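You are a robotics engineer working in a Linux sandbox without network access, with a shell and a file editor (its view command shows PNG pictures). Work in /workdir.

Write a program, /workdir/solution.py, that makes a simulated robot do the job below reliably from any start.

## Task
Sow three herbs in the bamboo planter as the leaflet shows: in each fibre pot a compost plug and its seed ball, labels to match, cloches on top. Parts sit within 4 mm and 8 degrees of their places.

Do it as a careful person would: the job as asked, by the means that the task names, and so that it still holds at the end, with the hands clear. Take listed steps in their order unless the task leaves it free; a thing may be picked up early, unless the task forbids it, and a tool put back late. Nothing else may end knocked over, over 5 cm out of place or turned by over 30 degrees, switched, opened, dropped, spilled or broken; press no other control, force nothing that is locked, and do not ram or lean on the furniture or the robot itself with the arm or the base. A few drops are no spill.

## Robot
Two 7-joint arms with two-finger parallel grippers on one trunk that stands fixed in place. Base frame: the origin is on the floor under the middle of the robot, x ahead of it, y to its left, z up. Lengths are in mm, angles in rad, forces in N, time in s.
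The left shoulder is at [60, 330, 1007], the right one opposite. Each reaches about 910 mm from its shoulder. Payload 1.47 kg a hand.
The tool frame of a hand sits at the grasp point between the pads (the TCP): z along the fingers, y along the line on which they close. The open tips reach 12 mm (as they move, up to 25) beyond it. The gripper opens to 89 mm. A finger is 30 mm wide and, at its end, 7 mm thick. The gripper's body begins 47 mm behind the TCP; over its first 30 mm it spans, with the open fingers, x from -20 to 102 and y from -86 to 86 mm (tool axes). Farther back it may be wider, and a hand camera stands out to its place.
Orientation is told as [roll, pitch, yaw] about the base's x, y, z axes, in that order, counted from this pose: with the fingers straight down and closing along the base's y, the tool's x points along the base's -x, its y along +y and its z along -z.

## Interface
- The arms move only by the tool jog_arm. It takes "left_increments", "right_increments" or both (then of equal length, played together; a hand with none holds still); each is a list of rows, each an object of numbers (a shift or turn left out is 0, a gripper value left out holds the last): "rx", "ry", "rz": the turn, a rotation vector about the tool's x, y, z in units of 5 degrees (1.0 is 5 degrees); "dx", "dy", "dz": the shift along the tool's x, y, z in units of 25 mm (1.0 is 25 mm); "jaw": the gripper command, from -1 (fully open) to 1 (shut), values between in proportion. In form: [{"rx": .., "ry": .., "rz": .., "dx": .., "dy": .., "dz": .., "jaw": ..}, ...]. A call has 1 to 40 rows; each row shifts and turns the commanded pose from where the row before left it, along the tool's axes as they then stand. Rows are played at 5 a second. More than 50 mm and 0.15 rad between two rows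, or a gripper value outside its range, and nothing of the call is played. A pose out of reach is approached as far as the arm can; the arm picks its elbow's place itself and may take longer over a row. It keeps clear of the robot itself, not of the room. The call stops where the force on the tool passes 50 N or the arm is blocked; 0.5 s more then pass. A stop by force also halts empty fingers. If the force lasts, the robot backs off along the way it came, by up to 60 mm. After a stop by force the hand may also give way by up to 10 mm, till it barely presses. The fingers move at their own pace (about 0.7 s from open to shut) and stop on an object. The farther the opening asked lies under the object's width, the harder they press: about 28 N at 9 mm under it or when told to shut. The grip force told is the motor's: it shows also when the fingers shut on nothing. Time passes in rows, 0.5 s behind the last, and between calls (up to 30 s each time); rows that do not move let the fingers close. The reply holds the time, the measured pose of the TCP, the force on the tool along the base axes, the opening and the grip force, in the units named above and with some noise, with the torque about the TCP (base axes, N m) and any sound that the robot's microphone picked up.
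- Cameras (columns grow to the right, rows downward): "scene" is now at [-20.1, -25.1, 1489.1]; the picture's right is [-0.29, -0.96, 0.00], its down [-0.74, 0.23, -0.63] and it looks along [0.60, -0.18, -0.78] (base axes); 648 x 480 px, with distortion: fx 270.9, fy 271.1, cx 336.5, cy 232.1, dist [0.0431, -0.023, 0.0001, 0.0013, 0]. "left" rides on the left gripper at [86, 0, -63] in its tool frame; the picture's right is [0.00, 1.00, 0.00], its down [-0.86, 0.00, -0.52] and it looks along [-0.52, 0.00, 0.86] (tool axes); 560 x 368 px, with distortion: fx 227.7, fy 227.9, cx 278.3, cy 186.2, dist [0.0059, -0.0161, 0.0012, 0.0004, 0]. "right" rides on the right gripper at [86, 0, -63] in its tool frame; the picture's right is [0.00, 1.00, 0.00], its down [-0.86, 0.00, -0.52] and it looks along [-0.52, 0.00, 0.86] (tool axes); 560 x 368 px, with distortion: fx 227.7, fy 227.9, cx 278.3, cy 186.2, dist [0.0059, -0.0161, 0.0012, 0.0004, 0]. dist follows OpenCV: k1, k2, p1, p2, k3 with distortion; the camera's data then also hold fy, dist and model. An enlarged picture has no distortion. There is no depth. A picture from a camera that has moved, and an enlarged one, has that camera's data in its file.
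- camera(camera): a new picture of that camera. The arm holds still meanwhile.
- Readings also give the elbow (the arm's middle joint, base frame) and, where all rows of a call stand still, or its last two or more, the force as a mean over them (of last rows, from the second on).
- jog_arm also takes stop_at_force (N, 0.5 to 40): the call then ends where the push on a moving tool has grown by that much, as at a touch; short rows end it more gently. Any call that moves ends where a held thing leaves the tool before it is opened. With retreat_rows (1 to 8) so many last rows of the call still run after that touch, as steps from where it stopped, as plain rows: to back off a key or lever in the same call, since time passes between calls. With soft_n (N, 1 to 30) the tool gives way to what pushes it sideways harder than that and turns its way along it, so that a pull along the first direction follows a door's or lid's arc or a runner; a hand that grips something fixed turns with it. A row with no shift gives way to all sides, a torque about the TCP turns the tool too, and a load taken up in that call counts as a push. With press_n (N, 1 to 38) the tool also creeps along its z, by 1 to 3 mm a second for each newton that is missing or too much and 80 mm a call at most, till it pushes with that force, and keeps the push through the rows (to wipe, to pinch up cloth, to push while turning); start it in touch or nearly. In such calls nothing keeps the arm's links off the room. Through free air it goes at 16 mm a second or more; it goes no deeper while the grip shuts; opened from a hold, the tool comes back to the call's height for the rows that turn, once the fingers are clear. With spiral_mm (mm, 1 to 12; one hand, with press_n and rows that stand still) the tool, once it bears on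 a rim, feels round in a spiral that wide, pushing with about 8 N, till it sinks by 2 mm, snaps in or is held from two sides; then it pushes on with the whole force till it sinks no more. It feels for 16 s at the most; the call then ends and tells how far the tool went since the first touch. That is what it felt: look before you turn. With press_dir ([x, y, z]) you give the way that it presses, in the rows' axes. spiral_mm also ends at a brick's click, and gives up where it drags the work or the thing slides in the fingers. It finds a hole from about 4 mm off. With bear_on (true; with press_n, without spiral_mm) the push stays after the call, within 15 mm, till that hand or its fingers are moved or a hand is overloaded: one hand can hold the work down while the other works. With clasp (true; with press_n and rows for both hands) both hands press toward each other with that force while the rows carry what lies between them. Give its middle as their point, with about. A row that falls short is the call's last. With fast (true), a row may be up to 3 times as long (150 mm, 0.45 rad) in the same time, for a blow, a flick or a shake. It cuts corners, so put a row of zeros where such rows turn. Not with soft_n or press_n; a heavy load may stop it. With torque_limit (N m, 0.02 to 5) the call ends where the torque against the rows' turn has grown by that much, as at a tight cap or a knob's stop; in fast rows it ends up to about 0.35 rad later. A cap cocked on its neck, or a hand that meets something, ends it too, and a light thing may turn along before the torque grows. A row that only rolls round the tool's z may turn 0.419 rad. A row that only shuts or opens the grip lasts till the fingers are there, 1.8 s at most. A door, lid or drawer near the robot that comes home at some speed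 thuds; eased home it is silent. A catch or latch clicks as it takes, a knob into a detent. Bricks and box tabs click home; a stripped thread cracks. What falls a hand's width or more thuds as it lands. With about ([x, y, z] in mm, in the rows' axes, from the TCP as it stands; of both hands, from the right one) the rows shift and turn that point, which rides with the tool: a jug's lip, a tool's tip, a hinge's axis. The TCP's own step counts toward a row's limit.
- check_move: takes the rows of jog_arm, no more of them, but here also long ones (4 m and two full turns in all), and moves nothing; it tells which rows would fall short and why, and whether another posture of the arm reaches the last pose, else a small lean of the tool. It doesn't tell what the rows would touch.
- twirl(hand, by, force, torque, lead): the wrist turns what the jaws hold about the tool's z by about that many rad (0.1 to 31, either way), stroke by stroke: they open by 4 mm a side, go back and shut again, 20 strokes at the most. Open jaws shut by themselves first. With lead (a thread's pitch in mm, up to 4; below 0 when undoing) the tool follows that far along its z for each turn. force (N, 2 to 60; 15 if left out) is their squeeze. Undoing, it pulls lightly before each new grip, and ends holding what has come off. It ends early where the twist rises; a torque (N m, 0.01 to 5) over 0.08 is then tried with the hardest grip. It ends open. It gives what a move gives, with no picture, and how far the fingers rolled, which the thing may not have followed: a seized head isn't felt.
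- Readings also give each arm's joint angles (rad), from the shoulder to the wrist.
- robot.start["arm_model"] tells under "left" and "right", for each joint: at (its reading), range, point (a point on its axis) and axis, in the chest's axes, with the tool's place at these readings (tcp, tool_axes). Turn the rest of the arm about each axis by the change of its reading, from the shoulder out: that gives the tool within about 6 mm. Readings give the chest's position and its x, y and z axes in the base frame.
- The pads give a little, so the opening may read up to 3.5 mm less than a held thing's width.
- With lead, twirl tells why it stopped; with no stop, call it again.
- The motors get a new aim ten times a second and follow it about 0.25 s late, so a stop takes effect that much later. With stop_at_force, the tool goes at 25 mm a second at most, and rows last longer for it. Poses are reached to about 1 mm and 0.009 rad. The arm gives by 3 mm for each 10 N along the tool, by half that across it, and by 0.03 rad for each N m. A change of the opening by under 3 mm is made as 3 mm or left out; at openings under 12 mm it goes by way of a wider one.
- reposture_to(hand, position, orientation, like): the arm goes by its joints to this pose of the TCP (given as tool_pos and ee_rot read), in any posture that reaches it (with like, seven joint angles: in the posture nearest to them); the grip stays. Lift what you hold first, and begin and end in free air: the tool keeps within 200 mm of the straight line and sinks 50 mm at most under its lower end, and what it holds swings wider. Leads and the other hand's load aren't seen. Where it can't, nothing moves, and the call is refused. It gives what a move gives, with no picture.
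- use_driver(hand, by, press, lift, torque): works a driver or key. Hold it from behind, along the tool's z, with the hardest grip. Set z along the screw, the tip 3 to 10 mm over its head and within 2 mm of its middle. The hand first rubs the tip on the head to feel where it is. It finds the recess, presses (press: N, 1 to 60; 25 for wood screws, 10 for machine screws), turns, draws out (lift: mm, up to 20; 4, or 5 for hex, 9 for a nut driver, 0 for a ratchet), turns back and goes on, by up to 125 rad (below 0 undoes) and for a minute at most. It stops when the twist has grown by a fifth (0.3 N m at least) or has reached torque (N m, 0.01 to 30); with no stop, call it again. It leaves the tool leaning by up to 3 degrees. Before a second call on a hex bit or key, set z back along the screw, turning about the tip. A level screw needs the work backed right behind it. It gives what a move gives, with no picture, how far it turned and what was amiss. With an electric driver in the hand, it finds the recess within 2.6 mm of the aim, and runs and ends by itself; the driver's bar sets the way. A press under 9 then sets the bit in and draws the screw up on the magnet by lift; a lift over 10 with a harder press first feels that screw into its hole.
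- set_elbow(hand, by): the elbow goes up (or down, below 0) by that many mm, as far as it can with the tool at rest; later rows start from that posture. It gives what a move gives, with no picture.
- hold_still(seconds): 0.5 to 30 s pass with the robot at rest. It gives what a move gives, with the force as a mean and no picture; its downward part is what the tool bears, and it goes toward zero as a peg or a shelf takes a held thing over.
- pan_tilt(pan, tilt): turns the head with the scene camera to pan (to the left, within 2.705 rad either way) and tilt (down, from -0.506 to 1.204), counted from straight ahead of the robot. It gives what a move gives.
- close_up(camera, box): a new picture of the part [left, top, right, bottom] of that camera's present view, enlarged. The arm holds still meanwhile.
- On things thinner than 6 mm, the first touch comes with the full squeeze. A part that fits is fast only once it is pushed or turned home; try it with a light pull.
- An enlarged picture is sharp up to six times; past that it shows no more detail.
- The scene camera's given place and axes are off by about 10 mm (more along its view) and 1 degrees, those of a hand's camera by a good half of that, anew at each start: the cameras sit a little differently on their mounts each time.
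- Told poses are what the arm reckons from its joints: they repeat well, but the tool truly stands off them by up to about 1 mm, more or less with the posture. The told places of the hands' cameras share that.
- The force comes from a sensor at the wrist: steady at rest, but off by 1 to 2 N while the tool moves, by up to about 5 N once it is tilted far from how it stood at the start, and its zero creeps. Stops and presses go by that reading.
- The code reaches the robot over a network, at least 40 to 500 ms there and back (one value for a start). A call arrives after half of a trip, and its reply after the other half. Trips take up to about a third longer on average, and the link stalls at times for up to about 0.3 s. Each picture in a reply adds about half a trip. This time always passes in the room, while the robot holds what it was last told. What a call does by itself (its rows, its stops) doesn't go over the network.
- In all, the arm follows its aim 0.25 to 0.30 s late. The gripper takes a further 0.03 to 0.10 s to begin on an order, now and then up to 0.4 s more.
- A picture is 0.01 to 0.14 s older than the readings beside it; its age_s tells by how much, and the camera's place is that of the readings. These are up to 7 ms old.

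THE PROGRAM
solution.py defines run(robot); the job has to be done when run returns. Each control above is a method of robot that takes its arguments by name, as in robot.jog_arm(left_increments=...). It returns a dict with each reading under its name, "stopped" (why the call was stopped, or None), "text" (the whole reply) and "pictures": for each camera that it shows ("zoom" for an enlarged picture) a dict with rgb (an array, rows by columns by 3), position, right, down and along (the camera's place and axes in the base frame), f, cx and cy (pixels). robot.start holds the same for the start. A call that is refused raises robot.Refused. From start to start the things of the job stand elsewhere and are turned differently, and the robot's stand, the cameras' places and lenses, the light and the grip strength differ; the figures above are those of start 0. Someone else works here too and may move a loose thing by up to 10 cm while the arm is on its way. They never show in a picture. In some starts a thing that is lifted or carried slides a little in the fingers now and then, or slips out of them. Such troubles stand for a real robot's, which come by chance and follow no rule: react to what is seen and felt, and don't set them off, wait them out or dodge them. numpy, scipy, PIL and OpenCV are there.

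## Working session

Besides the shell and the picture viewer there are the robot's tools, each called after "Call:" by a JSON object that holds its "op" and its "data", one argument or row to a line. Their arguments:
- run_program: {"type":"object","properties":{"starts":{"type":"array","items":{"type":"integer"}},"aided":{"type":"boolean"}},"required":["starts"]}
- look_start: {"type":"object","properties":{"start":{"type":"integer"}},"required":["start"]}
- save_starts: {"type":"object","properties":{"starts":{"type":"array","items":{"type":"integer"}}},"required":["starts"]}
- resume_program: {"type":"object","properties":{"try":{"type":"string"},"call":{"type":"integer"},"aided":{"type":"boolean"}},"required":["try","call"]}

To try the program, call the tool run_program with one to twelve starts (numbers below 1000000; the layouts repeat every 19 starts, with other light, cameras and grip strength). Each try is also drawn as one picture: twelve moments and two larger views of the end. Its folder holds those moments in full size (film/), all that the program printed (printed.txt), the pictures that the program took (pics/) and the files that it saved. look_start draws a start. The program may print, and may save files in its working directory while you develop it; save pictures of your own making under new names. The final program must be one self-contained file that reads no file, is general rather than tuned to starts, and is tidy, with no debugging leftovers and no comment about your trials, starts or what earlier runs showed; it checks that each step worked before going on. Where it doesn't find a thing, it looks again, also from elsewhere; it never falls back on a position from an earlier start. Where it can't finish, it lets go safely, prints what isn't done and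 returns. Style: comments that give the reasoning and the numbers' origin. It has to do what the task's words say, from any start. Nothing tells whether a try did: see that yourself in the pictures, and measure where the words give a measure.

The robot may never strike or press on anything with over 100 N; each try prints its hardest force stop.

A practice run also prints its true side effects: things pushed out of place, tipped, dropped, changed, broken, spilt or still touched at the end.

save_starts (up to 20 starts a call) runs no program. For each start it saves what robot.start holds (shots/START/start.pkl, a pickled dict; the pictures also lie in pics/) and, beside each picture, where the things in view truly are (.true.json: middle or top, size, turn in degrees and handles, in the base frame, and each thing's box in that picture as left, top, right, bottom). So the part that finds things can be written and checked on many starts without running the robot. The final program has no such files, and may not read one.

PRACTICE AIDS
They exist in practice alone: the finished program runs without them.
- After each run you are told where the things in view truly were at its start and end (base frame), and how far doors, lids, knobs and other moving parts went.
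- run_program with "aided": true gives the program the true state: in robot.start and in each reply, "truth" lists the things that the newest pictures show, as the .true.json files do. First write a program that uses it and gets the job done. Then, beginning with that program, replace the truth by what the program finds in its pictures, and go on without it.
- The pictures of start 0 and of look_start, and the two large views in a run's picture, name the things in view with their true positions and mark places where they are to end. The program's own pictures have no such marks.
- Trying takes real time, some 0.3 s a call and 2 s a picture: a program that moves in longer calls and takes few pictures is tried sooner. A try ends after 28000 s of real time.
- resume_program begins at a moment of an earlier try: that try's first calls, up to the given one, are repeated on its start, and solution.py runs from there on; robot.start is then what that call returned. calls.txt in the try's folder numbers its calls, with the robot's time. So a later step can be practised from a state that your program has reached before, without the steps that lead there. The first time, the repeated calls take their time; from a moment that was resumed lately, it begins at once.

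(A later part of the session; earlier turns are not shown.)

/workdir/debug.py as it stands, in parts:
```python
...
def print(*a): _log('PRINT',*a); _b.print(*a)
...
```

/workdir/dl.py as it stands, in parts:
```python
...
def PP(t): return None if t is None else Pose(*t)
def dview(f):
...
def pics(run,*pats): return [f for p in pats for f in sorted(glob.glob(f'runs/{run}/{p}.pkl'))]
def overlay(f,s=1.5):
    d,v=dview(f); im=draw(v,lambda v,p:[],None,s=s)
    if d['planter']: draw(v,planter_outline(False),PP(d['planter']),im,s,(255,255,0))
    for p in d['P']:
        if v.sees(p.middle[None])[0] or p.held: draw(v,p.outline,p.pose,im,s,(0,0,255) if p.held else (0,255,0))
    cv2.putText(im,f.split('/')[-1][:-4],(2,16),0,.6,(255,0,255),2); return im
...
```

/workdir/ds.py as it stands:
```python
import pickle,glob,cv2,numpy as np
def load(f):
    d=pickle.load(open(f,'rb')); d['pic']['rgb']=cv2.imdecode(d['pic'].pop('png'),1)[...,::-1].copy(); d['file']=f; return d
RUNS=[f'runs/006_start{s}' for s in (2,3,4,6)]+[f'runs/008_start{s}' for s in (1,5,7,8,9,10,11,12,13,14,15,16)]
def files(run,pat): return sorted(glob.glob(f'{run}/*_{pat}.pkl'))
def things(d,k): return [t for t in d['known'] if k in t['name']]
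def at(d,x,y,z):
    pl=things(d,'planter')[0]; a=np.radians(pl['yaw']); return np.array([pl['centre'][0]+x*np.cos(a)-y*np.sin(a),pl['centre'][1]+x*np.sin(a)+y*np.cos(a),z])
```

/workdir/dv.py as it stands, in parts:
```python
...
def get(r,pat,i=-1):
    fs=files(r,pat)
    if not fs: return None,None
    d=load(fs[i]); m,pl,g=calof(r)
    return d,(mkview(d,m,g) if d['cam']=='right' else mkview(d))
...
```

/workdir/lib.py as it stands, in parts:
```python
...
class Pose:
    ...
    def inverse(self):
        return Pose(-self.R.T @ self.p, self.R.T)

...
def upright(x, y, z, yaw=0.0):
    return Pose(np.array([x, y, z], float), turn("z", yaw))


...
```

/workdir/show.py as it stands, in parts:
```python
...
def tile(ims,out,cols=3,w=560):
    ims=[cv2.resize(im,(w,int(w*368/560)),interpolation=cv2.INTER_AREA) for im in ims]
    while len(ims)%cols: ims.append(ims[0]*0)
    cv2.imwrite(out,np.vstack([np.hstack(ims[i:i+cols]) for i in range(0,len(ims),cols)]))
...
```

```bash
cd /workdir && grep -n "label" runs/012_start0/log.txt | head -5; awk '/PLAN red label|PLAN yellow label|PLAN blue label/{f=1} f' runs/012_start0/log.txt | cut -c1-230 | head -150
```

```text
6:[16 30s] SURVEY [ 673.96 -209.32  774.51] -42.7 mount [  0.59   1.82 -12.81] [-0.27  0.7  -0.29] ['red', 'yellow', 'blue'] [ 854.64 -233.92  740.51] [('fibre pot', [474.0, -87.0, 741.0]), ('fibre pot', [418.0, -158.0, 741.0]), ('fibre pot', [632.0, 7.0, 741.0]), ('compost plug', [472.0, 26.0, 741.0]), ('compost plug', [403.0, -30.0, 741.0]), ('compost plug', [336.0, -94.0, 741.0]), ('cloche', [828.0, -371.0, 740.0]), ('red seed ball', [547.0, -327.0, 752.0]), ('yellow seed ball', [466.0, -267.0, 753.0]), ('blue seed ball', [507.0, -296.0, 753.0]), ('red label', [665.0, -355.0, 749.0]), ('yellow label',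 [704.0, -392.0, 749.0]), ('blue label', [632.0, -323.0, 749.0])]
168:[141 266s] PLAN red label 0 [ 665. -355.  749.] pitch 0 138 137
170:[143 270s]   fit 42 red label m 1.00 d [-0.54 -0.66  0.01] tilt 1.5 yaw -43.0 | est-true [-0.18  1.22  1.01] tilt 2
176:[149 282s]   fit 43 red label m 1.00 seen 0.53 d [-0.23  0.57  0.  ] tilt 0.3 | est-true [-0.18  0.92  0.51] tilt 0
181:[152 286s]   fit 44 red label m 0.98 seen 0.53 d [-0.18  0.13  0.  ] tilt 0.2 | est-true [-0.32  0.69  0.12] tilt 0
[141 266s] PLAN red label 0 [ 665. -355.  749.] pitch 0 138 137
[142 270s]   move [ 665.5 -355.   883.9] 138 0.0 top 884 {'pace': 45.0} err [ 0.2  0.3 -0. ] [-0.1 -0.1 -0. ] q [-0.5  0.6  0.7  1.5 -0.4  1.1  0.9] F [-0.2, 0.1, -0.4] 
[143 270s]   fit 42 red label m 1.00 d [-0.54 -0.66  0.01] tilt 1.5 yaw -43.0 | est-true [-0.18  1.22  1.01] tilt 2
[144 273s]   move [ 666.3 -354.3  845.9] 138 0.0 top 846 {'pace': 6.0, 'touch': 4.0} err [0.1 0.7 0.4] [-0.1 -0.1 -0. ] q [-0.5  0.7  0.6  1.6 -0.4  1.   1. ] F [-0.3, 0.0, -0.6] 
[145 274s]   jaws 0.0 2.3 24.8
[146 276s]   move [ 666.4 -353.8  880.4] 138 0.2 top 880 {'pace': 12.0} err [ 0.5  0.1 -0.7] [0.1 0.1 0.1] q [-0.5  0.6  0.6  1.5 -0.4  1.1  0.9] F [-0.5, -0.4, -0.3] 
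[147 280s]   move [ 641.4 -114.4  879.4] 137 0.2 top 920 {'pace': 30.0} err [-1.4 -0.   1.6] [0.1 0.1 0.1] q [-0.1  0.7  0.7  1.5 -0.5  1.1  1.4] F [-0.2, 0.0, -0.2] 
[148 282s]   move [ 641.4 -114.4  879.4] 137 0.2 top 879 {} err [-0.4 -0.4  0.5] [0.1 0.1 0.1] q [-0.1  0.7  0.7  1.5 -0.5  1.1  1.4] F [-0.2, -0.4, -0.6] 
[149 282s]   fit 43 red label m 1.00 seen 0.53 d [-0.23  0.57  0.  ] tilt 0.3 | est-true [-0.18  0.92  0.51] tilt 0
[149 282s]   planter True [ 674.31 -208.92  774.51] -42.8
[150 284s]    reply ["stopped in row 7 (right hand): the force on the tool changed by as much as was asked; the commanded pose now lies on the row's line, as far along as the tool go"] [641.0, -114.4, 863.0] [-0.3, -0.3, 0.4] 2.3
[150 284s]   move [ 641.5 -114.6  846.4] 137 0.5 top 846 {'pace': 4.0, 'touch': 3.0} err [-0.5  0.2 16.6] [0.2 0.4 0.1] q [-0.1  0.7  0.7  1.5 -0.5  1.1  1.4] F [-0.3, -0.3, 0.4] STOPPED
[151 286s]   move [ 641.5 -114.6  879.4] 137 0.5 top 879 {'pace': 12.0} err [ 0.1  0.2 -0. ] [-0.  -0.2  0.1] q [-0.1  0.7  0.7  1.5 -0.5  1.1  1.4] F [-0.4, 0.1, -0.1] 
[152 286s]   fit 44 red label m 0.98 seen 0.53 d [-0.18  0.13  0.  ] tilt 0.2 | est-true [-0.32  0.69  0.12] tilt 0
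[152 286s]   planter True [ 674.47 -209.21  774.51] -42.78
[153 288s]   move [ 641.7 -114.9  879.4] 137 0.6 top 879 {} err [-0.1  0.5 -0. ] [ 0.1 -0.1  0.1] q [-0.1  0.7  0.7  1.5 -0.5  1.1  1.4] F [-0.3, 0.3, 0.0] 
[154 290s]   move [ 641.7 -114.9  879.4] 137 0.6 top 879 {} err [-0.1  0.5 -0. ] [ 0.1 -0.1  0.1] q [-0.1  0.7  0.7  1.5 -0.5  1.1  1.4] F [-0.4, 0.0, 0.0] 
[155 291s]   move [ 641.7 -114.9  879.4] 137 0.6 top 879 {} err [-0.1  0.5 -0. ] [ 0.1 -0.1  0.1] q [-0.1  0.7  0.7  1.5 -0.5  1.1  1.4] F [-0.4, 0.1, 0.0] 
[156 292s]   move [ 641.7 -114.9  879.4] 137 0.6 top 879 {} err [-0.4 -0.5  0.2] [ 0.1 -0.1  0.1] q [-0.1  0.7  0.7  1.5 -0.5  1.1  1.4] F [-0.6, 0.2, -0.2] 
[157 294s]   move [ 641.7 -114.9  879.4] 137 0.6 top 879 {} err [-0.4 -0.4  0.2] [ 0.1 -0.1  0.1] q [-0.1  0.7  0.7  1.5 -0.5  1.1  1.4] F [-0.7, 0.2, 0.1] 
[158 296s]    reply ["stopped in row 6 (right hand): the force on the tool changed by as much as was asked; the commanded pose now lies on the row's line, as far along as the tool go"] [641.6, -114.6, 863.9] [-0.5, -0.3, -0.2] 2.3
[158 296s]   move [ 641.7 -114.9  846.4] 137 0.6 top 846 {'pace': 4.0, 'touch': 3.0} err [-0.1  0.3 17.5] [-0.2  0.2 -0.2] q [-0.1  0.7  0.7  1.5 -0.5  1.1  1.4] F [-0.5, -0.3, -0.2] STOPPED
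[159 297s]   move [ 641.7 -114.9  879.4] 137 0.6 top 879 {'pace': 12.0} err [ 0.8 -0.6 -0.4] [-0.1  0.  -0.2] q [-0.1  0.7  0.7  1.5 -0.5  1.1  1.4] F [-0.2, 0.0, -0.3] 
[160 297s]   fit 45 red label m 0.96 seen 0.52 d [-0.44  0.45  0.  ] tilt 0.2 | est-true [-0.93  0.89  0.85] tilt 0
[160 297s]   planter True [ 674.29 -208.88  774.51] -42.78
[161 299s]   move [ 642.1 -114.2  879.4] 137 0.9 top 879 {} err [-0.4 -0.  -0.4] [-0.1 -0.2  0.2] q [-0.1  0.7  0.7  1.5 -0.5  1.1  1.4] F [-0.1, -0.1, -0.2] 
[162 301s]    reply ["stopped in row 4 (right hand): the force on the tool changed by as much as was asked; the commanded pose now lies on the row's line, as far along as the tool go"] [641.8, -113.8, 872.2] [0.1, -0.1, 0.2] 2.3
[162 301s]   move [ 642.1 -114.2  846.4] 137 0.9 top 846 {'pace': 4.0, 'touch': 3.0} err [-0.3  0.4 25.8] [-0.1 -0.2  0.3] q [-0.1  0.7  0.7  1.5 -0.5  1.1  1.4] F [0.1, -0.1, 0.2] STOPPED
[163 302s]   move [ 642.1 -114.2  879.4] 137 0.9 top 879 {'pace': 12.0} err [-0.1  0.4  0.2] [ 0.   0.4 -0.2] q [-0.1  0.7  0.7  1.5 -0.5  1.1  1.4] F [-0.1, -0.2, -0.4] 
[164 304s]   move [ 641.1 -115.2  879.4] 137 0.9 top 879 {} err [ 0.4 -0.1 -0. ] [ 0.1  0.3 -0.2] q [-0.1  0.7  0.7  1.5 -0.5  1.1  1.4] F [-0.2, 0.0, -0.4] 
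[165 304s]   fit 46 red label m 1.00 seen 0.53 d [-0.04  0.03  0.  ] tilt 0.2 | est-true [-0.95  1.17  0.07] tilt 0
[165 304s]   planter True [ 674.39 -208.99  774.51] -42.79
[166 306s]    reply ["stopped in row 7 (right hand): the force on the tool changed by as much as was asked; the commanded pose now lies on the row's line, as far along as the tool go"] [641.5, -115.0, 863.2] [-0.4, -0.3, -0.1] 2.3
[166 306s]   move [ 641.3 -115.3  846.4] 137 0.9 top 846 {'pace': 4.0, 'touch': 3.0} err [ 0.2  0.3 16.8] [-0.  -0.2 -0.3] q [-0.1  0.7  0.7  1.5 -0.5  1.1  1.4] F [-0.4, -0.3, -0.1] STOPPED
[167 308s]   move [ 641.3 -115.3  879.4] 137 0.9 top 879 {'pace': 12.0} err [-1.1 -0.7  0.1] [0.2 0.2 0.2] q [-0.1  0.7  0.7  1.5 -0.5  1.1  1.4] F [-0.4, -0.1, -0.2] 
[168 309s]   move [ 642.7 -113.8  879.4] 137 0.9 top 879 {} err [ 0.5 -0.2 -0. ] [ 0.  -0.3  0.3] q [-0.1  0.7  0.7  1.5 -0.5  1.1  1.4] F [-0.4, -0.1, 0.1] 
[169 309s]   fit 47 red label m 1.00 seen 0.52 d [-0.81  0.74  0.  ] tilt 0.3 | est-true [-1.23  0.93 -0.13] tilt 1
[169 309s]   planter True [ 674.46 -208.95  774.51] -42.81
[170 311s]   move [ 643.  -113.9  879.4] 137 1.4 top 879 {} err [-0.8  0.2  0.1] [0.4 0.1 0.2] q [-0.1  0.7  0.7  1.5 -0.5  1.1  1.4] F [-0.3, 0.0, -0.2] 
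[171 313s]    reply ["stopped in row 4 (right hand): the force on the tool changed by as much as was asked; the commanded pose now lies on the row's line, as far along as the tool go"] [642.4, -113.6, 872.1] [-0.3, 0.0, 0.1] 2.3
[171 313s]   move [ 643.  -113.9  846.4] 137 1.4 top 846 {'pace': 4.0, 'touch': 3.0} err [-0.6  0.3 25.7] [0.4 0.2 0.3] q [-0.1  0.7  0.7  1.5 -0.5  1.1  1.4] F [-0.3, 0.0, 0.1] STOPPED
[172 314s]   move [ 643.  -113.9  879.4] 137 1.4 top 879 {'pace': 12.0} err [-0.1  0.1 -0. ] [-0.3 -0.2 -0.2] q [-0.1  0.7  0.6  1.5 -0.5  1.1  1.4] F [-0.2, -0.3, -0.1] 
[173 316s]   move [ 641.1 -115.9  879.4] 137 1.4 top 879 {} err [ 0.  -0.3  0.1] [-0.3 -0.2 -0.2] q [-0.1  0.7  0.6  1.5 -0.5  1.1  1.4] F [-0.1, 0.0, -0.1] 
[174 316s]   fit 48 red label m 1.00 seen 0.52 d [-0.05  0.16 -0.  ] tilt 0.4 | est-true [-1.06  1.37  0.17] tilt 0
[174 316s]   planter True [ 674.5  -208.83  774.51] -42.8
[175 318s]   move [ 641.1 -115.9  879.4] 137 1.5 top 879 {} err [-0.9 -0.   0.3] [-0.1  0.3  0.3] q [-0.1  0.7  0.7  1.5 -0.5  1.1  1.4] F [-0.4, -0.3, -0.4] 
[176 319s]   move [ 641.1 -115.9  879.4] 137 1.5 top 879 {} err [ 0.2 -0.3  0.4] [-0.2 -0.1 -0.2] q [-0.1  0.7  0.6  1.5 -0.5  1.1  1.4] F [-0.2, -0.3, -0.4] 
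[177 321s]    reply ["stopped in row 8 (right hand): the force on the tool changed by as much as was asked; the commanded pose now lies on the row's line, as far along as the tool go"] [640.6, -115.6, 857.5] [-0.5, -0.2, -0.4] 2.3
[177 321s]   move [ 641.1 -115.9  846.4] 137 1.5 top 846 {'pace': 4.0, 'touch': 3.0} err [-0.5  0.3 11.1] [ 0.3 -0.1 -0.3] q [-0.1  0.7  0.6  1.5 -0.5  1.1  1.4] F [-0.5, -0.2, -0.4] STOPPED
[178 323s]   jaws 16.0 15.8 0.1
[179 325s]   move [ 640.8 -115.6  902.6] 137 1.4 top 903 {'pace': 15.0} err [-0.2 -0.3  0. ] [-0.4  0.  -0. ] q [-0.1  0.6  0.6  1.5 -0.4  1.2  1.4] F [-0.2, 0.2, -0.5] 
[180 325s]   planter True [ 674.4  -208.72  774.51] -42.79
[180 325s]   fit 49 red label m 1.00 seen 1.00 d [-1.57 -0.05  0.01] tilt 1.7 | est-true [-0.83  1.59  1.01] tilt 2
[180 325s] INSPECT red label 0 2.75 [-1.25 -2.46] 1.7
[181 326s]   jaws 20.0 20.1 0.0
[181 326s] PLAN yellow label 1 [ 704. -392.  749.] pitch 0 137 137
[182 330s]   move [ 703.6 -392.3  883.9] 137 0.0 top 902 {'pace': 45.0} err [ 1.5  0.2 -0.5] [-0.1  0.3  0.2] q [-0.5  0.8  0.6  1.3 -0.4  1.2  0.9] F [-0.6, -0.1, -0.4] 
[183 331s]   move [ 703.6 -392.3  883.9] 137 0.0 top 884 {} err [ 0.4  0.6 -0.2] [0.3 0.1 0.2] q [-0.5  0.8  0.6  1.3 -0.4  1.2  0.9] F [-0.3, -0.1, -0.3] 
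[184 331s]   fit 50 yellow label m 1.00 d [-0.55  3.76  0.  ] tilt 0.1 yaw -41.7 | est-true [-0.95  1.54  1.02] tilt 0
[185 333s]   move [ 703.1 -388.6  883.9] 138 0.0 top 884 {} err [ 0.  -0.2 -0. ] [ 0.4  0.1 -0.2] q [-0.5  0.8  0.6  1.3 -0.4  1.2  0.9] F [-0.4, -0.2, -0.3] 
[186 333s]   fit 51 yellow label m 1.00 d [-0.15  0.18 -0.  ] tilt 0.1 yaw -40.4 | est-true [-1.06  1.67  1.02] tilt 0
[187 336s]   move [ 702.9 -388.3  845.9] 138 0.0 top 846 {'pace': 6.0, 'touch': 4.0} err [-0.2  0.4  0.2] [-0.2  0.2 -0.1] q [-0.5  0.8  0.5  1.3 -0.4  1.1  0.9] F [-0.3, -0.1, 0.0] 
[188 338s]   jaws 0.0 2.3 24.5
[189 340s]   move [ 702.7 -387.8  880.3] 139 -0.0 top 880 {'pace': 12.0} err [-0.5  0.3  0. ] [-0.1  0.1 -0. ] q [-0.5  0.8  0.6  1.3 -0.4  1.2  0.8] F [-0.3, -0.5, -0.2] 
[190 344s]   move [ 705.9 -173.9  879.3] 137 -0.0 top 920 {'pace': 30.0} err [0.5 0.3 0.8] [ 0.1 -0.3 -0.1] q [-0.1  0.8  0.6  1.2 -0.5  1.2  1.2] F [0.1, -0.3, -0.1] 
[191 344s]   fit 52 yellow label m 1.00 seen 0.53 d [-0.44  0.41  0.  ] tilt 0.3 | est-true [-0.56  0.92  0.47] tilt 0
[191 344s]   planter True [ 674.36 -209.17  774.51] -42.77
[192 346s]   move [ 705.9 -174.4  879.3] 137 0.3 top 879 {} err [0.  0.  0.4] [ 0.3  0.1 -0.1] q [-0.1  0.8  0.6  1.2 -0.5  1.2  1.2] F [-0.4, -0.1, -0.1] 
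[193 349s]   move [ 705.9 -174.4  846.3] 137 0.3 top 846 {'pace': 4.0, 'touch': 3.0} err [-0.4  0.7 -0.3] [-0.1  0.  -0.1] q [-0.1  0.9  0.6  1.2 -0.5  1.2  1.2] F [-1.7, 0.1, 0.6] 
[194 350s]   jaws 16.0 15.8 0.1
[195 352s]   move [ 705.8 -174.7  891.4] 137 0.4 top 891 {'pace': 15.0} err [0.  0.4 0.3] [-0.1  0.1  0. ] q [-0.1  0.8  0.6  1.2 -0.4  1.3  1.2] F [-0.4, -0.1, -0.2] 
[196 352s]   planter True [ 674.37 -209.16  774.51] -42.81
[196 352s]   fit 53 yellow label m 0.96 seen 1.00 d [-0.   -0.67  0.03] tilt 2.6 | est-true [0.09 0.9  0.99] tilt 3
[196 352s] INSPECT yellow label 1 2.71 [ 0.75 -2.6 ] 2.6
[197 354s]   jaws 20.0 20.1 0.0
[197 354s] PLAN blue label 2 [ 632. -323.  749.] pitch 15 138 137
[198 357s]   move [ 627.7 -318.8  883.1] 138 15.0 top 891 {'pace': 45.0} err [-0.2 -0.  -0.1] [ 0.1 -0.2  0.2] q [-0.4  0.3  0.6  2.  -0.5  0.8  1.2] F [-0.6, -0.2, -0.3] 
[199 357s]   fit 54 blue label m 1.00 d [-2.86  2.83  0.01] tilt 1.5 yaw -42.6 | est-true [-0.58  1.73  1.02] tilt 2
[200 358s]   move [ 624.9 -315.9  883.1] 137 15.0 top 883 {} err [-0.4  0.4 -0.3] [-0.3 -0.1 -0.1] q [-0.4  0.3  0.5  2.  -0.5  0.8  1.2] F [0.0, -0.2, -0.5] 
[201 358s]   fit 55 blue label m 1.00 d [-0.07  0.24  0.  ] tilt 1.3 yaw -42.6 | est-true [-0.6   1.78  1.02] tilt 2
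[202 362s]   move [ 626.2 -314.6  845.1] 137 15.0 top 845 {'pace': 6.0, 'touch': 4.0} err [-0.5  0.4 -0.7] [ 0.1 -0.3 -0.2] q [-0.4  0.4  0.5  2.  -0.6  0.7  1.3] F [-0.3, -0.5, -0.3] 
[203 363s]   jaws 0.0 2.3 24.4
[204 365s]   move [ 625.6 -314.3  878.5] 137 15.1 top 878 {'pace': 12.0} err [ 0.  -0.2  0.3] [ 0.2 -0.2  0. ] q [-0.4  0.4  0.6  2.  -0.6  0.8  1.2] F [0.0, -0.2, -0.4] 
[205 369s]   move [ 765.8 -229.7  877.5] 137 15.1 top 919 {'pace': 30.0} err [-0.3  0.4 -0.9] [ 0.   0.3 -0.1] q [-0.1  0.9  0.5  1.1 -0.7  1.1  1.2] F [-0.3, -0.2, -0.4] 
[206 369s]   fit 56 blue label m 1.00 seen 0.36 d [-0.76  0.48  0.  ] tilt 0.7 | est-true [-0.28  0.9   1.23] tilt 0
[206 369s]   planter True [ 674.14 -209.29  774.51] -42.77
[207 371s]    reply ["stopped in row 6 (right hand): the force on the tool changed by as much as was asked; the commanded pose now lies on the row's line, as far along as the tool go"] [766.3, -229.7, 861.0] [-0.9, -0.8, 0.2] 2.3
[207 371s]   move [ 765.9 -229.8  844.5] 137 15.5 top 844 {'pace': 4.0, 'touch': 3.0} err [ 0.4  0.1 16.5] [ 0.2  0.5 -0.1] q [-0.1  0.9  0.5  1.1 -0.7  1.1  1.2] F [-0.9, -0.8, 0.2] STOPPED
[208 373s]   move [ 765.9 -229.8  877.5] 137 15.5 top 877 {'pace': 12.0} err [-0.1  0.9 -0.2] [ 0.  -0.1  0. ] q [-0.1  0.9  0.5  1.1 -0.7  1.1  1.2] F [0.0, 0.2, -0.5] 
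[209 373s]   fit 57 blue label m 1.00 seen 0.35 d [-0.3   0.29  0.  ] tilt 0.2 | est-true [-1.02  1.03  0.75] tilt 0
[209 373s]   planter True [ 675.15 -210.1   774.51] -42.71
[210 375s]    reply ["stopped in row 4 (right hand): the force on the tool changed by as much as was asked; the commanded pose now lies on the row's line, as far along as the tool go"] [765.3, -229.3, 869.7] [0.0, -0.5, -0.1] 2.3
[210 375s]   move [ 767.  -230.6  844.4] 137 15.7 top 844 {'pace': 4.0, 'touch': 3.0} err [-1.7  1.3 25.3] [ 0.1  0.1 -0.1] q [-0.1  0.9  0.5  1.1 -0.7  1.1  1.2] F [0.0, -0.5, -0.1] STOPPED
[211 376s]   move [ 767.  -230.6  877.4] 137 15.7 top 877 {'pace': 12.0} err [ 0.3 -0.   0.7] [ 0.2  0.  -0. ] q [-0.1  0.9  0.5  1.1 -0.7  1.1  1.2] F [-0.6, 0.1, -0.3] 
[212 376s]   fit 58 blue label m 1.00 seen 0.35 d [0.04 0.01 0.  ] tilt 0.2 | est-true [-0.19  1.58  0.72] tilt 0
[212 376s]   planter True [ 675.49 -210.23  774.51] -42.8
[213 379s]    reply ["stopped in row 5 (right hand): the force on the tool changed by as much as was asked; the commanded pose now lies on the row's line, as far along as the tool go"] [767.6, -230.7, 870.2] [-0.2, -0.1, -0.3] 2.3
[213 379s]   move [ 767.8 -230.3  844.4] 137 15.7 top 844 {'pace': 4.0, 'touch': 3.0} err [-0.2 -0.4 25.8] [ 0.  -0.3  0.1] q [-0.1  0.9  0.5  1.1 -0.7  1.1  1.2] F [-0.2, -0.1, -0.3] STOPPED
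[214 380s]   move [ 767.8 -230.3  877.4] 137 15.7 top 877 {'pace': 12.0} err [ 0.2  0.4 -0.2] [0.1 0.2 0. ] q [-0.1  0.9  0.5  1.1 -0.7  1.1  1.2] F [0.0, -0.4, -0.1] 
[215 382s]   move [ 766.8 -231.4  877.4] 137 15.7 top 877 {} err [0.7 0.1 0.1] [0.1 0.2 0. ] q [-0.1  0.9  0.5  1.1 -0.7  1.1  1.2] F [-0.3, -0.2, -0.1] 
[216 382s]   fit 59 blue label m 1.00 seen 0.35 d [-0.06  0.09  0.  ] tilt 0.3 | est-true [-1.12  0.73  1.12] tilt 0
[216 382s]   planter True [ 675.4  -210.55  774.51] -42.76
[217 383s]   move [ 766.8 -231.7  877.4] 137 15.7 top 877 {} err [-0.5 -0.3 -0.1] [ 0.1 -0.3 -0.1] q [-0.1  0.9  0.5  1.1 -0.7  1.1  1.2] F [0.1, 0.1, -0.5] 
[218 385s]    reply ["stopped in row 6 (right hand): the force on the tool changed by as much as was asked; the commanded pose now lies on the row's line, as far along as the tool go"] [766.3, -230.9, 864.5] [0.1, 0.1, -0.3] 2.3
[218 385s]   move [ 766.8 -231.7  844.4] 137 15.7 top 844 {'pace': 4.0, 'touch': 3.0} err [-0.5  0.8 20.1] [-0.  -0.2 -0.1] q [-0.1  0.9  0.5  1.1 -0.7  1.1  1.2] F [0.1, 0.1, -0.3] STOPPED
[219 387s]   move [ 766.8 -231.7  877.4] 137 15.7 top 877 {'pace': 12.0} err [ 0.2 -0.8  0.3] [ 0.1  0.2 -0. ] q [-0.1  0.9  0.5  1.1 -0.7  1.1  1.2] F [-0.2, 0.4, -0.3] 
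[220 388s]   move [ 768.2 -230.1  877.4] 137 15.7 top 877 {} err [ 0.1 -0.1  0.2] [ 0.1  0.2 -0. ] q [-0.1  0.9  0.5  1.1 -0.7  1.1  1.2] F [-0.3, 0.1, -0.2] 
[221 388s]   fit 60 blue label m 1.00 seen 0.33 d [-0.9   0.83  0.01] tilt 0.8 | est-true [-1.09  1.4   0.13] tilt 1
[221 388s]   planter True [ 675.52 -210.41  774.51] -42.77
[222 390s]    reply ["stopped in row 4 (right hand): the force on the tool changed by as much as was asked; the commanded pose now lies on the row's line, as far along as the tool go"] [768.1, -230.6, 870.5] [-0.3, -0.2, -0.2] 2.3
[222 390s]   move [ 768.5 -230.2  844.4] 137 16.3 top 844 {'pace': 4.0, 'touch': 3.0} err [-0.4 -0.4 26.1] [0.4 0.4 0.3] q [-0.1  0.9  0.5  1.1 -0.7  1.1  1.2] F [-0.3, -0.2, -0.2] STOPPED
[223 392s]   move [ 768.5 -230.2  877.4] 137 16.3 top 877 {'pace': 12.0} err [-0.1  0.3 -0.4] [-0.3  0.1  0.2] q [-0.1  0.9  0.5  1.1 -0.7  1.1  1.2] F [-0.2, -0.5, -0.4] 
[224 393s]   move [ 766.6 -232.3  877.4] 137 16.3 top 877 {} err [ 0.8  0.3 -0.4] [-0.3  0.1 -0.3] q [-0.1  0.9  0.5  1.1 -0.7  1.1  1.2] F [0.0, 0.0, -0.4] 
[225 393s]   fit 61 blue label m 1.00 seen 0.34 d [ 0.51 -0.19 -0.  ] tilt 0.6 | est-true [-0.3   1.55  0.82] tilt 0
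[225 393s]   planter True [ 675.4  -210.44  774.51] -42.74
[226 395s]   move [ 766.3 -232.4  877.4] 137 16.0 top 877 {} err [-0.6  0.3  0.2] [ 0.1 -0.2 -0.3] q [-0.1  0.9  0.5  1.1 -0.7  1.1  1.2] F [-0.4, -0.1, -0.2] 
[227 397s]    reply ["stopped in row 6 (right hand): the force on the tool changed by as much as was asked; the commanded pose now lies on the row's line, as far along as the tool go"] [766.1, -232.0, 864.6] [0.1, -0.4, -0.4] 2.3
[227 397s]   move [ 766.3 -232.4  844.4] 137 16.0 top 844 {'pace': 4.0, 'touch': 3.0} err [-0.2  0.4 20.2] [ 0.1 -0.2 -0.3] q [-0.1  0.9  0.4  1.1 -0.7  1.1  1.2] F [0.1, -0.4, -0.4] STOPPED
[228 399s]   move [ 766.3 -232.4  877.4] 137 16.0 top 877 {'pace': 12.0} err [-0.4  0.5 -0.5] [ 0.1 -0.2  0.2] q [-0.1  0.9  0.5  1.1 -0.6  1.1  1.2] F [-0.1, 0.1, -0.3] 
[228 399s] PRINT blue label, station 3: the blue label does not go into its place
[229 401s]    reply ["stopped in row 6 (right hand): the force on the tool changed by as much as was asked; the commanded pose now lies on the row's line, as far along as the tool go"] [766.2, -232.8, 862.7] [-0.2, 0.1, -1.2] 2.3
[229 401s]   move [ 765.9 -231.9  836.4] 137 16.1 top 836 {'pace': 4.0, 'touch': 3.0} err [ 0.3 -0.9 26.3] [ 0.2 -0.  -0. ] q [-0.1  0.9  0.4  1.1 -0.7  1.1  1.2] F [-0.2, 0.1, -1.2] STOPPED
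[230 402s]   jaws 16.0 15.8 0.1
[231 404s]   move [ 765.9 -232.3  894.5] 137 16.1 top 895 {'pace': 15.0} err [ 0.1  0.3 -0.3] [-0.3  0.1  0.5] q [-0.   0.9  0.4  1.1 -0.6  1.1  1.2] F [-0.1, -0.1, -0.5] 
[233 405s]   jaws 20.0 20.1 0.0
[233 405s] PLAN blue label 2 [ 770. -236.  749.] pitch 15 140 137
[234 408s]   move [ 765.4 -231.8  883.1] 140 15.0 top 894 {'pace': 45.0} err [-0.2  0.2  0.3] [-0.   0.2 -0.1] q [-0.1  0.9  0.5  1.1 -0.6  1.1  1.2] F [-0.3, -0.4, -0.2] 
[235 408s]   fit 63 blue label m 1.00 d [-1.06  1.   -0.  ] tilt 0.1 yaw 137.1 | est-true [-0.92  1.06  1.01] tilt 0
[236 410s]   move [ 764.5 -230.6  883.1] 137 15.0 top 883 {} err [-0.1  0.3  0.1] [0.1 0.2 0.4] q [-0.1  0.9  0.4  1.1 -0.6  1.1  1.2] F [-0.1, -0.4, -0.3] 
[237 410s]   fit 64 blue label m 1.00 d [-0.09 -0.13 -0.  ] tilt 0.1 yaw -40.1 | est-true [-0.95  1.05  1.01] tilt 0
[238 413s]   move [ 764.4 -230.6  845.1] 137 15.0 top 845 {'pace': 6.0, 'touch': 4.0} err [-0.5  0.  -0.8] [-0.   0.2 -0.1] q [-0.   0.9  0.4  1.1 -0.6  1.1  1.2] F [-0.3, 0.0, -0.3] 
[239 414s]   jaws 0.0 2.3 24.3
[240 416s]   move [ 764.  -230.6  878.6] 137 14.9 top 879 {'pace': 12.0} err [-0.5  0.1 -0.1] [-0.1  0.1 -0. ] q [-0.   0.9  0.4  1.1 -0.6  1.1  1.2] F [0.1, -0.5, -0.5] 
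[241 418s]   move [ 766.7 -231.5  877.6] 137 14.9 top 878 {} err [-0.3  0.2 -0.2] [-0.1  0.1 -0.2] q [-0.   0.9  0.4  1.1 -0.6  1.1  1.2] F [-0.3, -0.4, -0.4] 
[242 418s]   fit 65 blue label m 1.00 seen 0.47 d [-0.41 -0.25  0.  ] tilt 0.1 | est-true [-0.26  0.85  1.06] tilt 0
[242 418s]   planter True [ 675.56 -210.54  774.51] -42.77
[243 419s]   move [ 767.3 -231.4  877.6] 137 14.9 top 878 {} err [-0.9  0.1 -0.2] [-0.1  0.1 -0.2] q [-0.   0.9  0.4  1.1 -0.6  1.1  1.2] F [-0.6, -0.5, -0.6] 
[244 421s]   move [ 767.3 -231.4  877.6] 137 14.9 top 878 {} err [ 0.  -0.1 -0.3] [-0.1  0.1 -0.2] q [-0.   0.9  0.4  1.1 -0.6  1.1  1.2] F [-0.5, 0.1, -0.4] 
[245 422s]    reply ["stopped in row 4 (right hand): the force on the tool changed by as much as was asked; the commanded pose now lies on the row's line, as far along as the tool go"] [767.3, -231.7, 870.5] [-0.3, -0.3, 0.1] 2.3
[245 422s]   move [ 767.3 -231.4  844.6] 137 14.9 top 845 {'pace': 4.0, 'touch': 3.0} err [ 0.  -0.3 25.9] [ 0.3 -0.5 -0.1] q [-0.   0.9  0.4  1.1 -0.6  1.1  1.2] F [-0.3, -0.3, 0.1] STOPPED
[246 424s]   move [ 767.3 -231.4  877.6] 137 14.9 top 878 {'pace': 12.0} err [0.4 0.5 0.2] [-0.1  0.2  0.3] q [-0.   0.9  0.4  1.1 -0.6  1.1  1.2] F [-0.4, -0.2, -0.3] 
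[247 424s]   fit 66 blue label m 1.00 seen 0.47 d [-0.22  0.05  0.  ] tilt 0.2 | est-true [-0.24  0.95  0.91] tilt 0
[247 424s]   planter True [ 675.69 -210.57  774.51] -42.8
[248 426s]    reply ["stopped in row 4 (right hand): the force on the tool changed by as much as was asked; the commanded pose now lies on the row's line, as far along as the tool go"] [767.4, -230.7, 870.0] [0.2, -0.7, -0.2] 2.3
[248 426s]   move [ 767.5 -231.4  844.6] 137 15.0 top 845 {'pace': 4.0, 'touch': 3.0} err [-0.1  0.7 25.4] [-0.   0.3  0.4] q [-0.   0.9  0.4  1.1 -0.6  1.1  1.2] F [0.2, -0.7, -0.2] STOPPED
[249 428s]   move [ 767.5 -231.4  877.6] 137 15.0 top 878 {'pace': 12.0} err [ 0.6 -0.5  0.5] [ 0.1 -0.1 -0.2] q [-0.   0.9  0.4  1.1 -0.6  1.1  1.2] F [-0.3, -0.2, -0.2] 
[250 428s]   fit 67 blue label m 1.00 seen 0.48 d [ 0.15 -0.21  0.  ] tilt 0.2 | est-true [0.32 0.28 0.62] tilt 0
[250 428s]   planter True [ 675.52 -210.67  774.51] -42.76
[251 430s]   move [ 767.8 -230.9  877.6] 137 14.9 top 878 {} err [0.5 0.2 0.1] [-0.  -0.  -0.2] q [-0.   0.9  0.4  1.1 -0.6  1.1  1.2] F [-0.5, -0.2, -0.3] 
[252 431s]   move [ 767.8 -230.9  877.6] 137 14.9 top 878 {} err [-0.3  0.3  0.2] [-0.  -0.  -0.2] q [-0.   0.9  0.4  1.1 -0.6  1.1  1.2] F [-0.3, 0.1, -0.2] 
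```

```bash
cd /workdir && cat dl.py; cat show.py; ls; ls runs
```

```text
"helpers for runs made with debug.py"
from dv import *
from show import tile
import lib
def PP(t): return None if t is None else Pose(*t)
def dview(f):
    d=load(f); v=View(d['pic'],PP(d['mount']) if d['cam']=='right' else None,d['gains'] if d['cam']=='right' else 1.0)
    if d['cam']=='right':
        for b in hand_boxes(d['width'])[:6]: v.hide(PP(d['pose'])(box_corners(*b)),2.0)
    ps=[]
    for k,c,p,st,sunk,held in d['parts']:
        q=getattr(lib,k)(c and getattr(lib,c),PP(p)); q.station=st; q.sunk=sunk; q.held=held
        if held: q.pose=PP(d['pose'])@PP(d['grip'])
        ps.append(q)
    d['P']=ps; return d,v
def pics(run,*pats): return [f for p in pats for f in sorted(glob.glob(f'runs/{run}/{p}.pkl'))]
def overlay(f,s=1.5):
    d,v=dview(f); im=draw(v,lambda v,p:[],None,s=s)
    if d['planter']: draw(v,planter_outline(False),PP(d['planter']),im,s,(255,255,0))
    for p in d['P']:
        if v.sees(p.middle[None])[0] or p.held: draw(v,p.outline,p.pose,im,s,(0,0,255) if p.held else (0,255,0))
    cv2.putText(im,f.split('/')[-1][:-4],(2,16),0,.6,(255,0,255),2); return im
if __name__=='__main__':
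    fs=pics(sys.argv[1],*[(p.zfill(3)+'_*' if p.isdigit() else p) for p in sys.argv[2:]]); tile([overlay(f) for f in fs[:12]],'m0.png',3 if len(fs)>4 else 2,600 if len(fs)>4 else 840)
from ds import *
import sys
def sheet(fs,out,cols=3,w=560):
    ims=[]
    for f in fs:
        d=load(f); im=d['pic']['rgb'][...,::-1].copy(); im=cv2.resize(im,(w,int(w*368/560)),interpolation=cv2.INTER_AREA); cv2.putText(im,f.split('start')[1][:-4],(2,12),0,.4,(255,0,255)); ims.append(im)
    while len(ims)%cols: ims.append(ims[0]*0)
    cv2.imwrite(out,np.vstack([np.hstack(ims[i:i+cols]) for i in range(0,len(ims),cols)]))
def tile(ims,out,cols=3,w=560):
    ims=[cv2.resize(im,(w,int(w*368/560)),interpolation=cv2.INTER_AREA) for im in ims]
    while len(ims)%cols: ims.append(ims[0]*0)
    cv2.imwrite(out,np.vstack([np.hstack(ims[i:i+cols]) for i in range(0,len(ims),cols)]))
if __name__=='__main__':
    r=[x for x in RUNS if x.endswith('start'+sys.argv[1])][0]
    fs=[files(r,p)[-1] for p in sys.argv[2:]]
    sheet(fs,'m0.png')
aided1.py
aided2.py
base.py
build.sh
cal.pkl
debug.py
dl.py
ds.py
dv.py
lay.py
lib.py
m0.png
m1.png
m2.png
meas.py
mont.py
pics
runs
shots
show.py
solution.py
src
start0
t_cal.py
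t_find.py
t_hold.py
t_lab.py
t_leaf.py
t_shape.py
t_x.py
002_start1
003_start0
004_start0
005_start0
006_start1
006_start2
006_start3
006_start4
006_start5
006_start6
007_start1
008_start1
008_start10
008_start11
008_start12
008_start13
008_start14
008_start15
008_start16
008_start5
008_start7
008_start8
008_start9
009_start0
010_start0
011_start0
012_start0
```

```bash
cd /workdir && cat dv.py ds.py | head -80; grep -n -i -A25 "def place\|def put" aided2.py | head -90
```

```text
import glob,types,sys
src=''.join(open(f).read() for f in sorted(glob.glob('/workdir/src/[a-z]_*.py')))
open('/workdir/lib.py','w').write(src)
from lib import *
from ds import *
def tool_of(d): return Pose(*d['pose'])
def mkview(d,mount=None,gains=1.0):
    v=View(d['pic'],mount,gains)
    if d['cam']=='right':
        for lo,hi in hand_boxes(d['width'])[:6]: v.hide(tool_of(d)(box_corners(lo,hi)),2.0 if mount is not None else 7)
    return v
def draw(view,outline,pose,im=None,s=1,col=(0,255,0)):
    if im is None: im=cv2.resize(np.clip(view.rgb*(0.6+0.4*view.free[...,None]),0,255).astype(np.uint8)[...,::-1].copy(),None,fx=s,fy=s,interpolation=cv2.INTER_CUBIC)
    for e in outline(view,pose):
        for u in view.project(pose(e.points)): cv2.circle(im,tuple(((u+.5)*s-.5).round().astype(int).tolist()),0 if s<2 else 1,col,-1)
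    return im
import pickle
CAL=pickle.load(open('/workdir/cal.pkl','rb'))
def calof(r):
    mp,mR,pp,yaw,g=CAL[r]; return Pose(mp,mR),upright(*pp,yaw),g
def get(r,pat,i=-1):
    fs=files(r,pat)
    if not fs: return None,None
    d=load(fs[i]); m,pl,g=calof(r)
    return d,(mkview(d,m,g) if d['cam']=='right' else mkview(d))
def true_pose(t): return upright(t['centre'][0],t['centre'][1],t['foot_top_z'][0],t['yaw'])
def central(d,v,key):
    ts=things(d,key); return min(ts,key=lambda t:np.linalg.norm(v.project(np.array(t['centre']))-v.size/2))
np.set_printoptions(precision=2,suppress=True,linewidth=200)
import pickle,glob,cv2,numpy as np
def load(f):
    d=pickle.load(open(f,'rb')); d['pic']['rgb']=cv2.imdecode(d['pic'].pop('png'),1)[...,::-1].copy(); d['file']=f; return d
RUNS=[f'runs/006_start{s}' for s in (2,3,4,6)]+[f'runs/008_start{s}' for s in (1,5,7,8,9,10,11,12,13,14,15,16)]
def files(run,pat): return sorted(glob.glob(f'{run}/*_{pat}.pkl'))
def things(d,k): return [t for t in d['known'] if k in t['name']]
def at(d,x,y,z):
    pl=things(d,'planter')[0]; a=np.radians(pl['yaw']); return np.array([pl['centre'][0]+x*np.cos(a)-y*np.sin(a),pl['centre'][1]+x*np.sin(a)+y*np.cos(a),z])
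```

```bash
cd /workdir && cat > t_rel.py <<'E'
from dl import *
run=sys.argv[1]; pat=sys.argv[2]
for f in pics(run,pat):
    d,v=dview(f)
    if not d['truth']: continue
    T=[t for t in d['truth'] if 'planter' in t['name']]
    if f==pics(run,pat)[0]: print(T)
    held=[p for p in d['P'] if p.held]
    if not T or not held: continue
    t=T[0]; p=held[0]
    tp=upright(t['centre'][0],t['centre'][1],774,t['turn'] if 'turn' in t else 0)
    L=min([t for t in d['truth'] if p.name in t['name']],key=lambda t:np.linalg.norm(p.middle-t['centre']))
    print(f.split('/')[-1],t['centre'],L['centre'],L.get('turn'),L.get('tilt'),tp.inverse()(L['centre']).round(2))
E
python t_rel.py 012_start0 '*Label*line_up'
```

```text
[{'name': 'bamboo planter', 'centre': [674.0, -210.0, 757.0], 'size': [276.0, 116.0, 34.0], 'yaw': -43.0, 'tilt': 0, 'foot_top_z': [740.0, 774.0]}]
043_Label0_line_up.pkl [674.0, -210.0, 757.0] [642.0, -116.0, 828.0] None 0 [-32.  94.  54.]
044_Label0_line_up.pkl [674.0, -210.0, 757.0] [643.0, -116.0, 828.0] None 0 [-31.  94.  54.]
045_Label0_line_up.pkl [674.0, -210.0, 757.0] [644.0, -117.0, 827.0] None 0 [-30.  93.  53.]
046_Label0_line_up.pkl [674.0, -210.0, 757.0] [643.0, -117.0, 828.0] None 0 [-31.  93.  54.]
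047_Label0_line_up.pkl [674.0, -210.0, 757.0] [645.0, -115.0, 828.0] None 1 [-29.  95.  54.]
048_Label0_line_up.pkl [674.0, -210.0, 757.0] [643.0, -118.0, 828.0] None 0 [-31.  92.  54.]
052_Label1_line_up.pkl [674.0, -210.0, 757.0] [708.0, -175.0, 828.0] None 0 [34. 35. 54.]
056_Label2_line_up.pkl [674.0, -210.0, 757.0] [771.0, -235.0, 826.0] None 0 [ 97. -25.  52.]
057_Label2_line_up.pkl [674.0, -210.0, 757.0] [772.0, -235.0, 827.0] None 0 [ 98. -25.  53.]
058_Label2_line_up.pkl [674.0, -210.0, 757.0] [773.0, -237.0, 828.0] None 0 [ 99. -27.  54.]
059_Label2_line_up.pkl [674.0, -210.0, 757.0] [774.0, -237.0, 827.0] None 0 [100. -27.  53.]
060_Label2_line_up.pkl [674.0, -210.0, 757.0] [774.0, -236.0, 828.0] None 1 [100. -26.  54.]
061_Label2_line_up.pkl [674.0, -210.0, 757.0] [773.0, -239.0, 827.0] None 0 [ 99. -29.  53.]
065_Label2_line_up.pkl [674.0, -210.0, 757.0] [772.0, -237.0, 827.0] None 0 [ 98. -27.  53.]
066_Label2_line_up.pkl [674.0, -210.0, 757.0] [773.0, -237.0, 827.0] None 0 [ 99. -27.  53.]
067_Label2_line_up.pkl [674.0, -210.0, 757.0] [773.0, -237.0, 828.0] None 0 [ 99. -27.  54.]
068_Label2_line_up.pkl [674.0, -210.0, 757.0] [773.0, -237.0, 827.0] None 0 [ 99. -27.  53.]
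069_Label2_line_up.pkl [674.0, -210.0, 757.0] [774.0, -236.0, 828.0] None 0 [100. -26.  54.]
070_Label2_line_up.pkl [674.0, -210.0, 757.0] [773.0, -239.0, 827.0] None 1 [ 99. -29.  53.]
074_Label2_line_up.pkl [675.0, -209.0, 757.0] [773.0, -238.0, 827.0] None 0 [ 98. -29.  53.]
075_Label2_line_up.pkl [675.0, -209.0, 757.0] [774.0, -236.0, 827.0] None 1 [ 99. -27.  53.]
076_Label2_line_up.pkl [675.0, -209.0, 757.0] [775.0, -237.0, 827.0] None 1 [100. -28.  53.]
077_Label2_line_up.pkl [675.0, -209.0, 757.0] [774.0, -236.0, 828.0] None 1 [ 99. -27.  54.]
078_Label2_line_up.pkl [675.0, -209.0, 757.0] [775.0, -236.0, 828.0] None 1 [100. -27.  54.]
079_Label2_line_up.pkl [675.0, -209.0, 757.0] [774.0, -237.0, 828.0] None 1 [ 99. -28.  54.]
```

```bash
cd /workdir && python - <<'E'
from dl import *
fs=pics('012_start0','044_*','052_*','056_*','057_*')
ims=[]
for f in fs:
    d,v=dview(f)
    pl=PP(d['planter'])
    im=overlay(f,s=2)
    ims.append(im)
tile(ims,'m0.png',2,1000)
E
```

```text
(no output)
```

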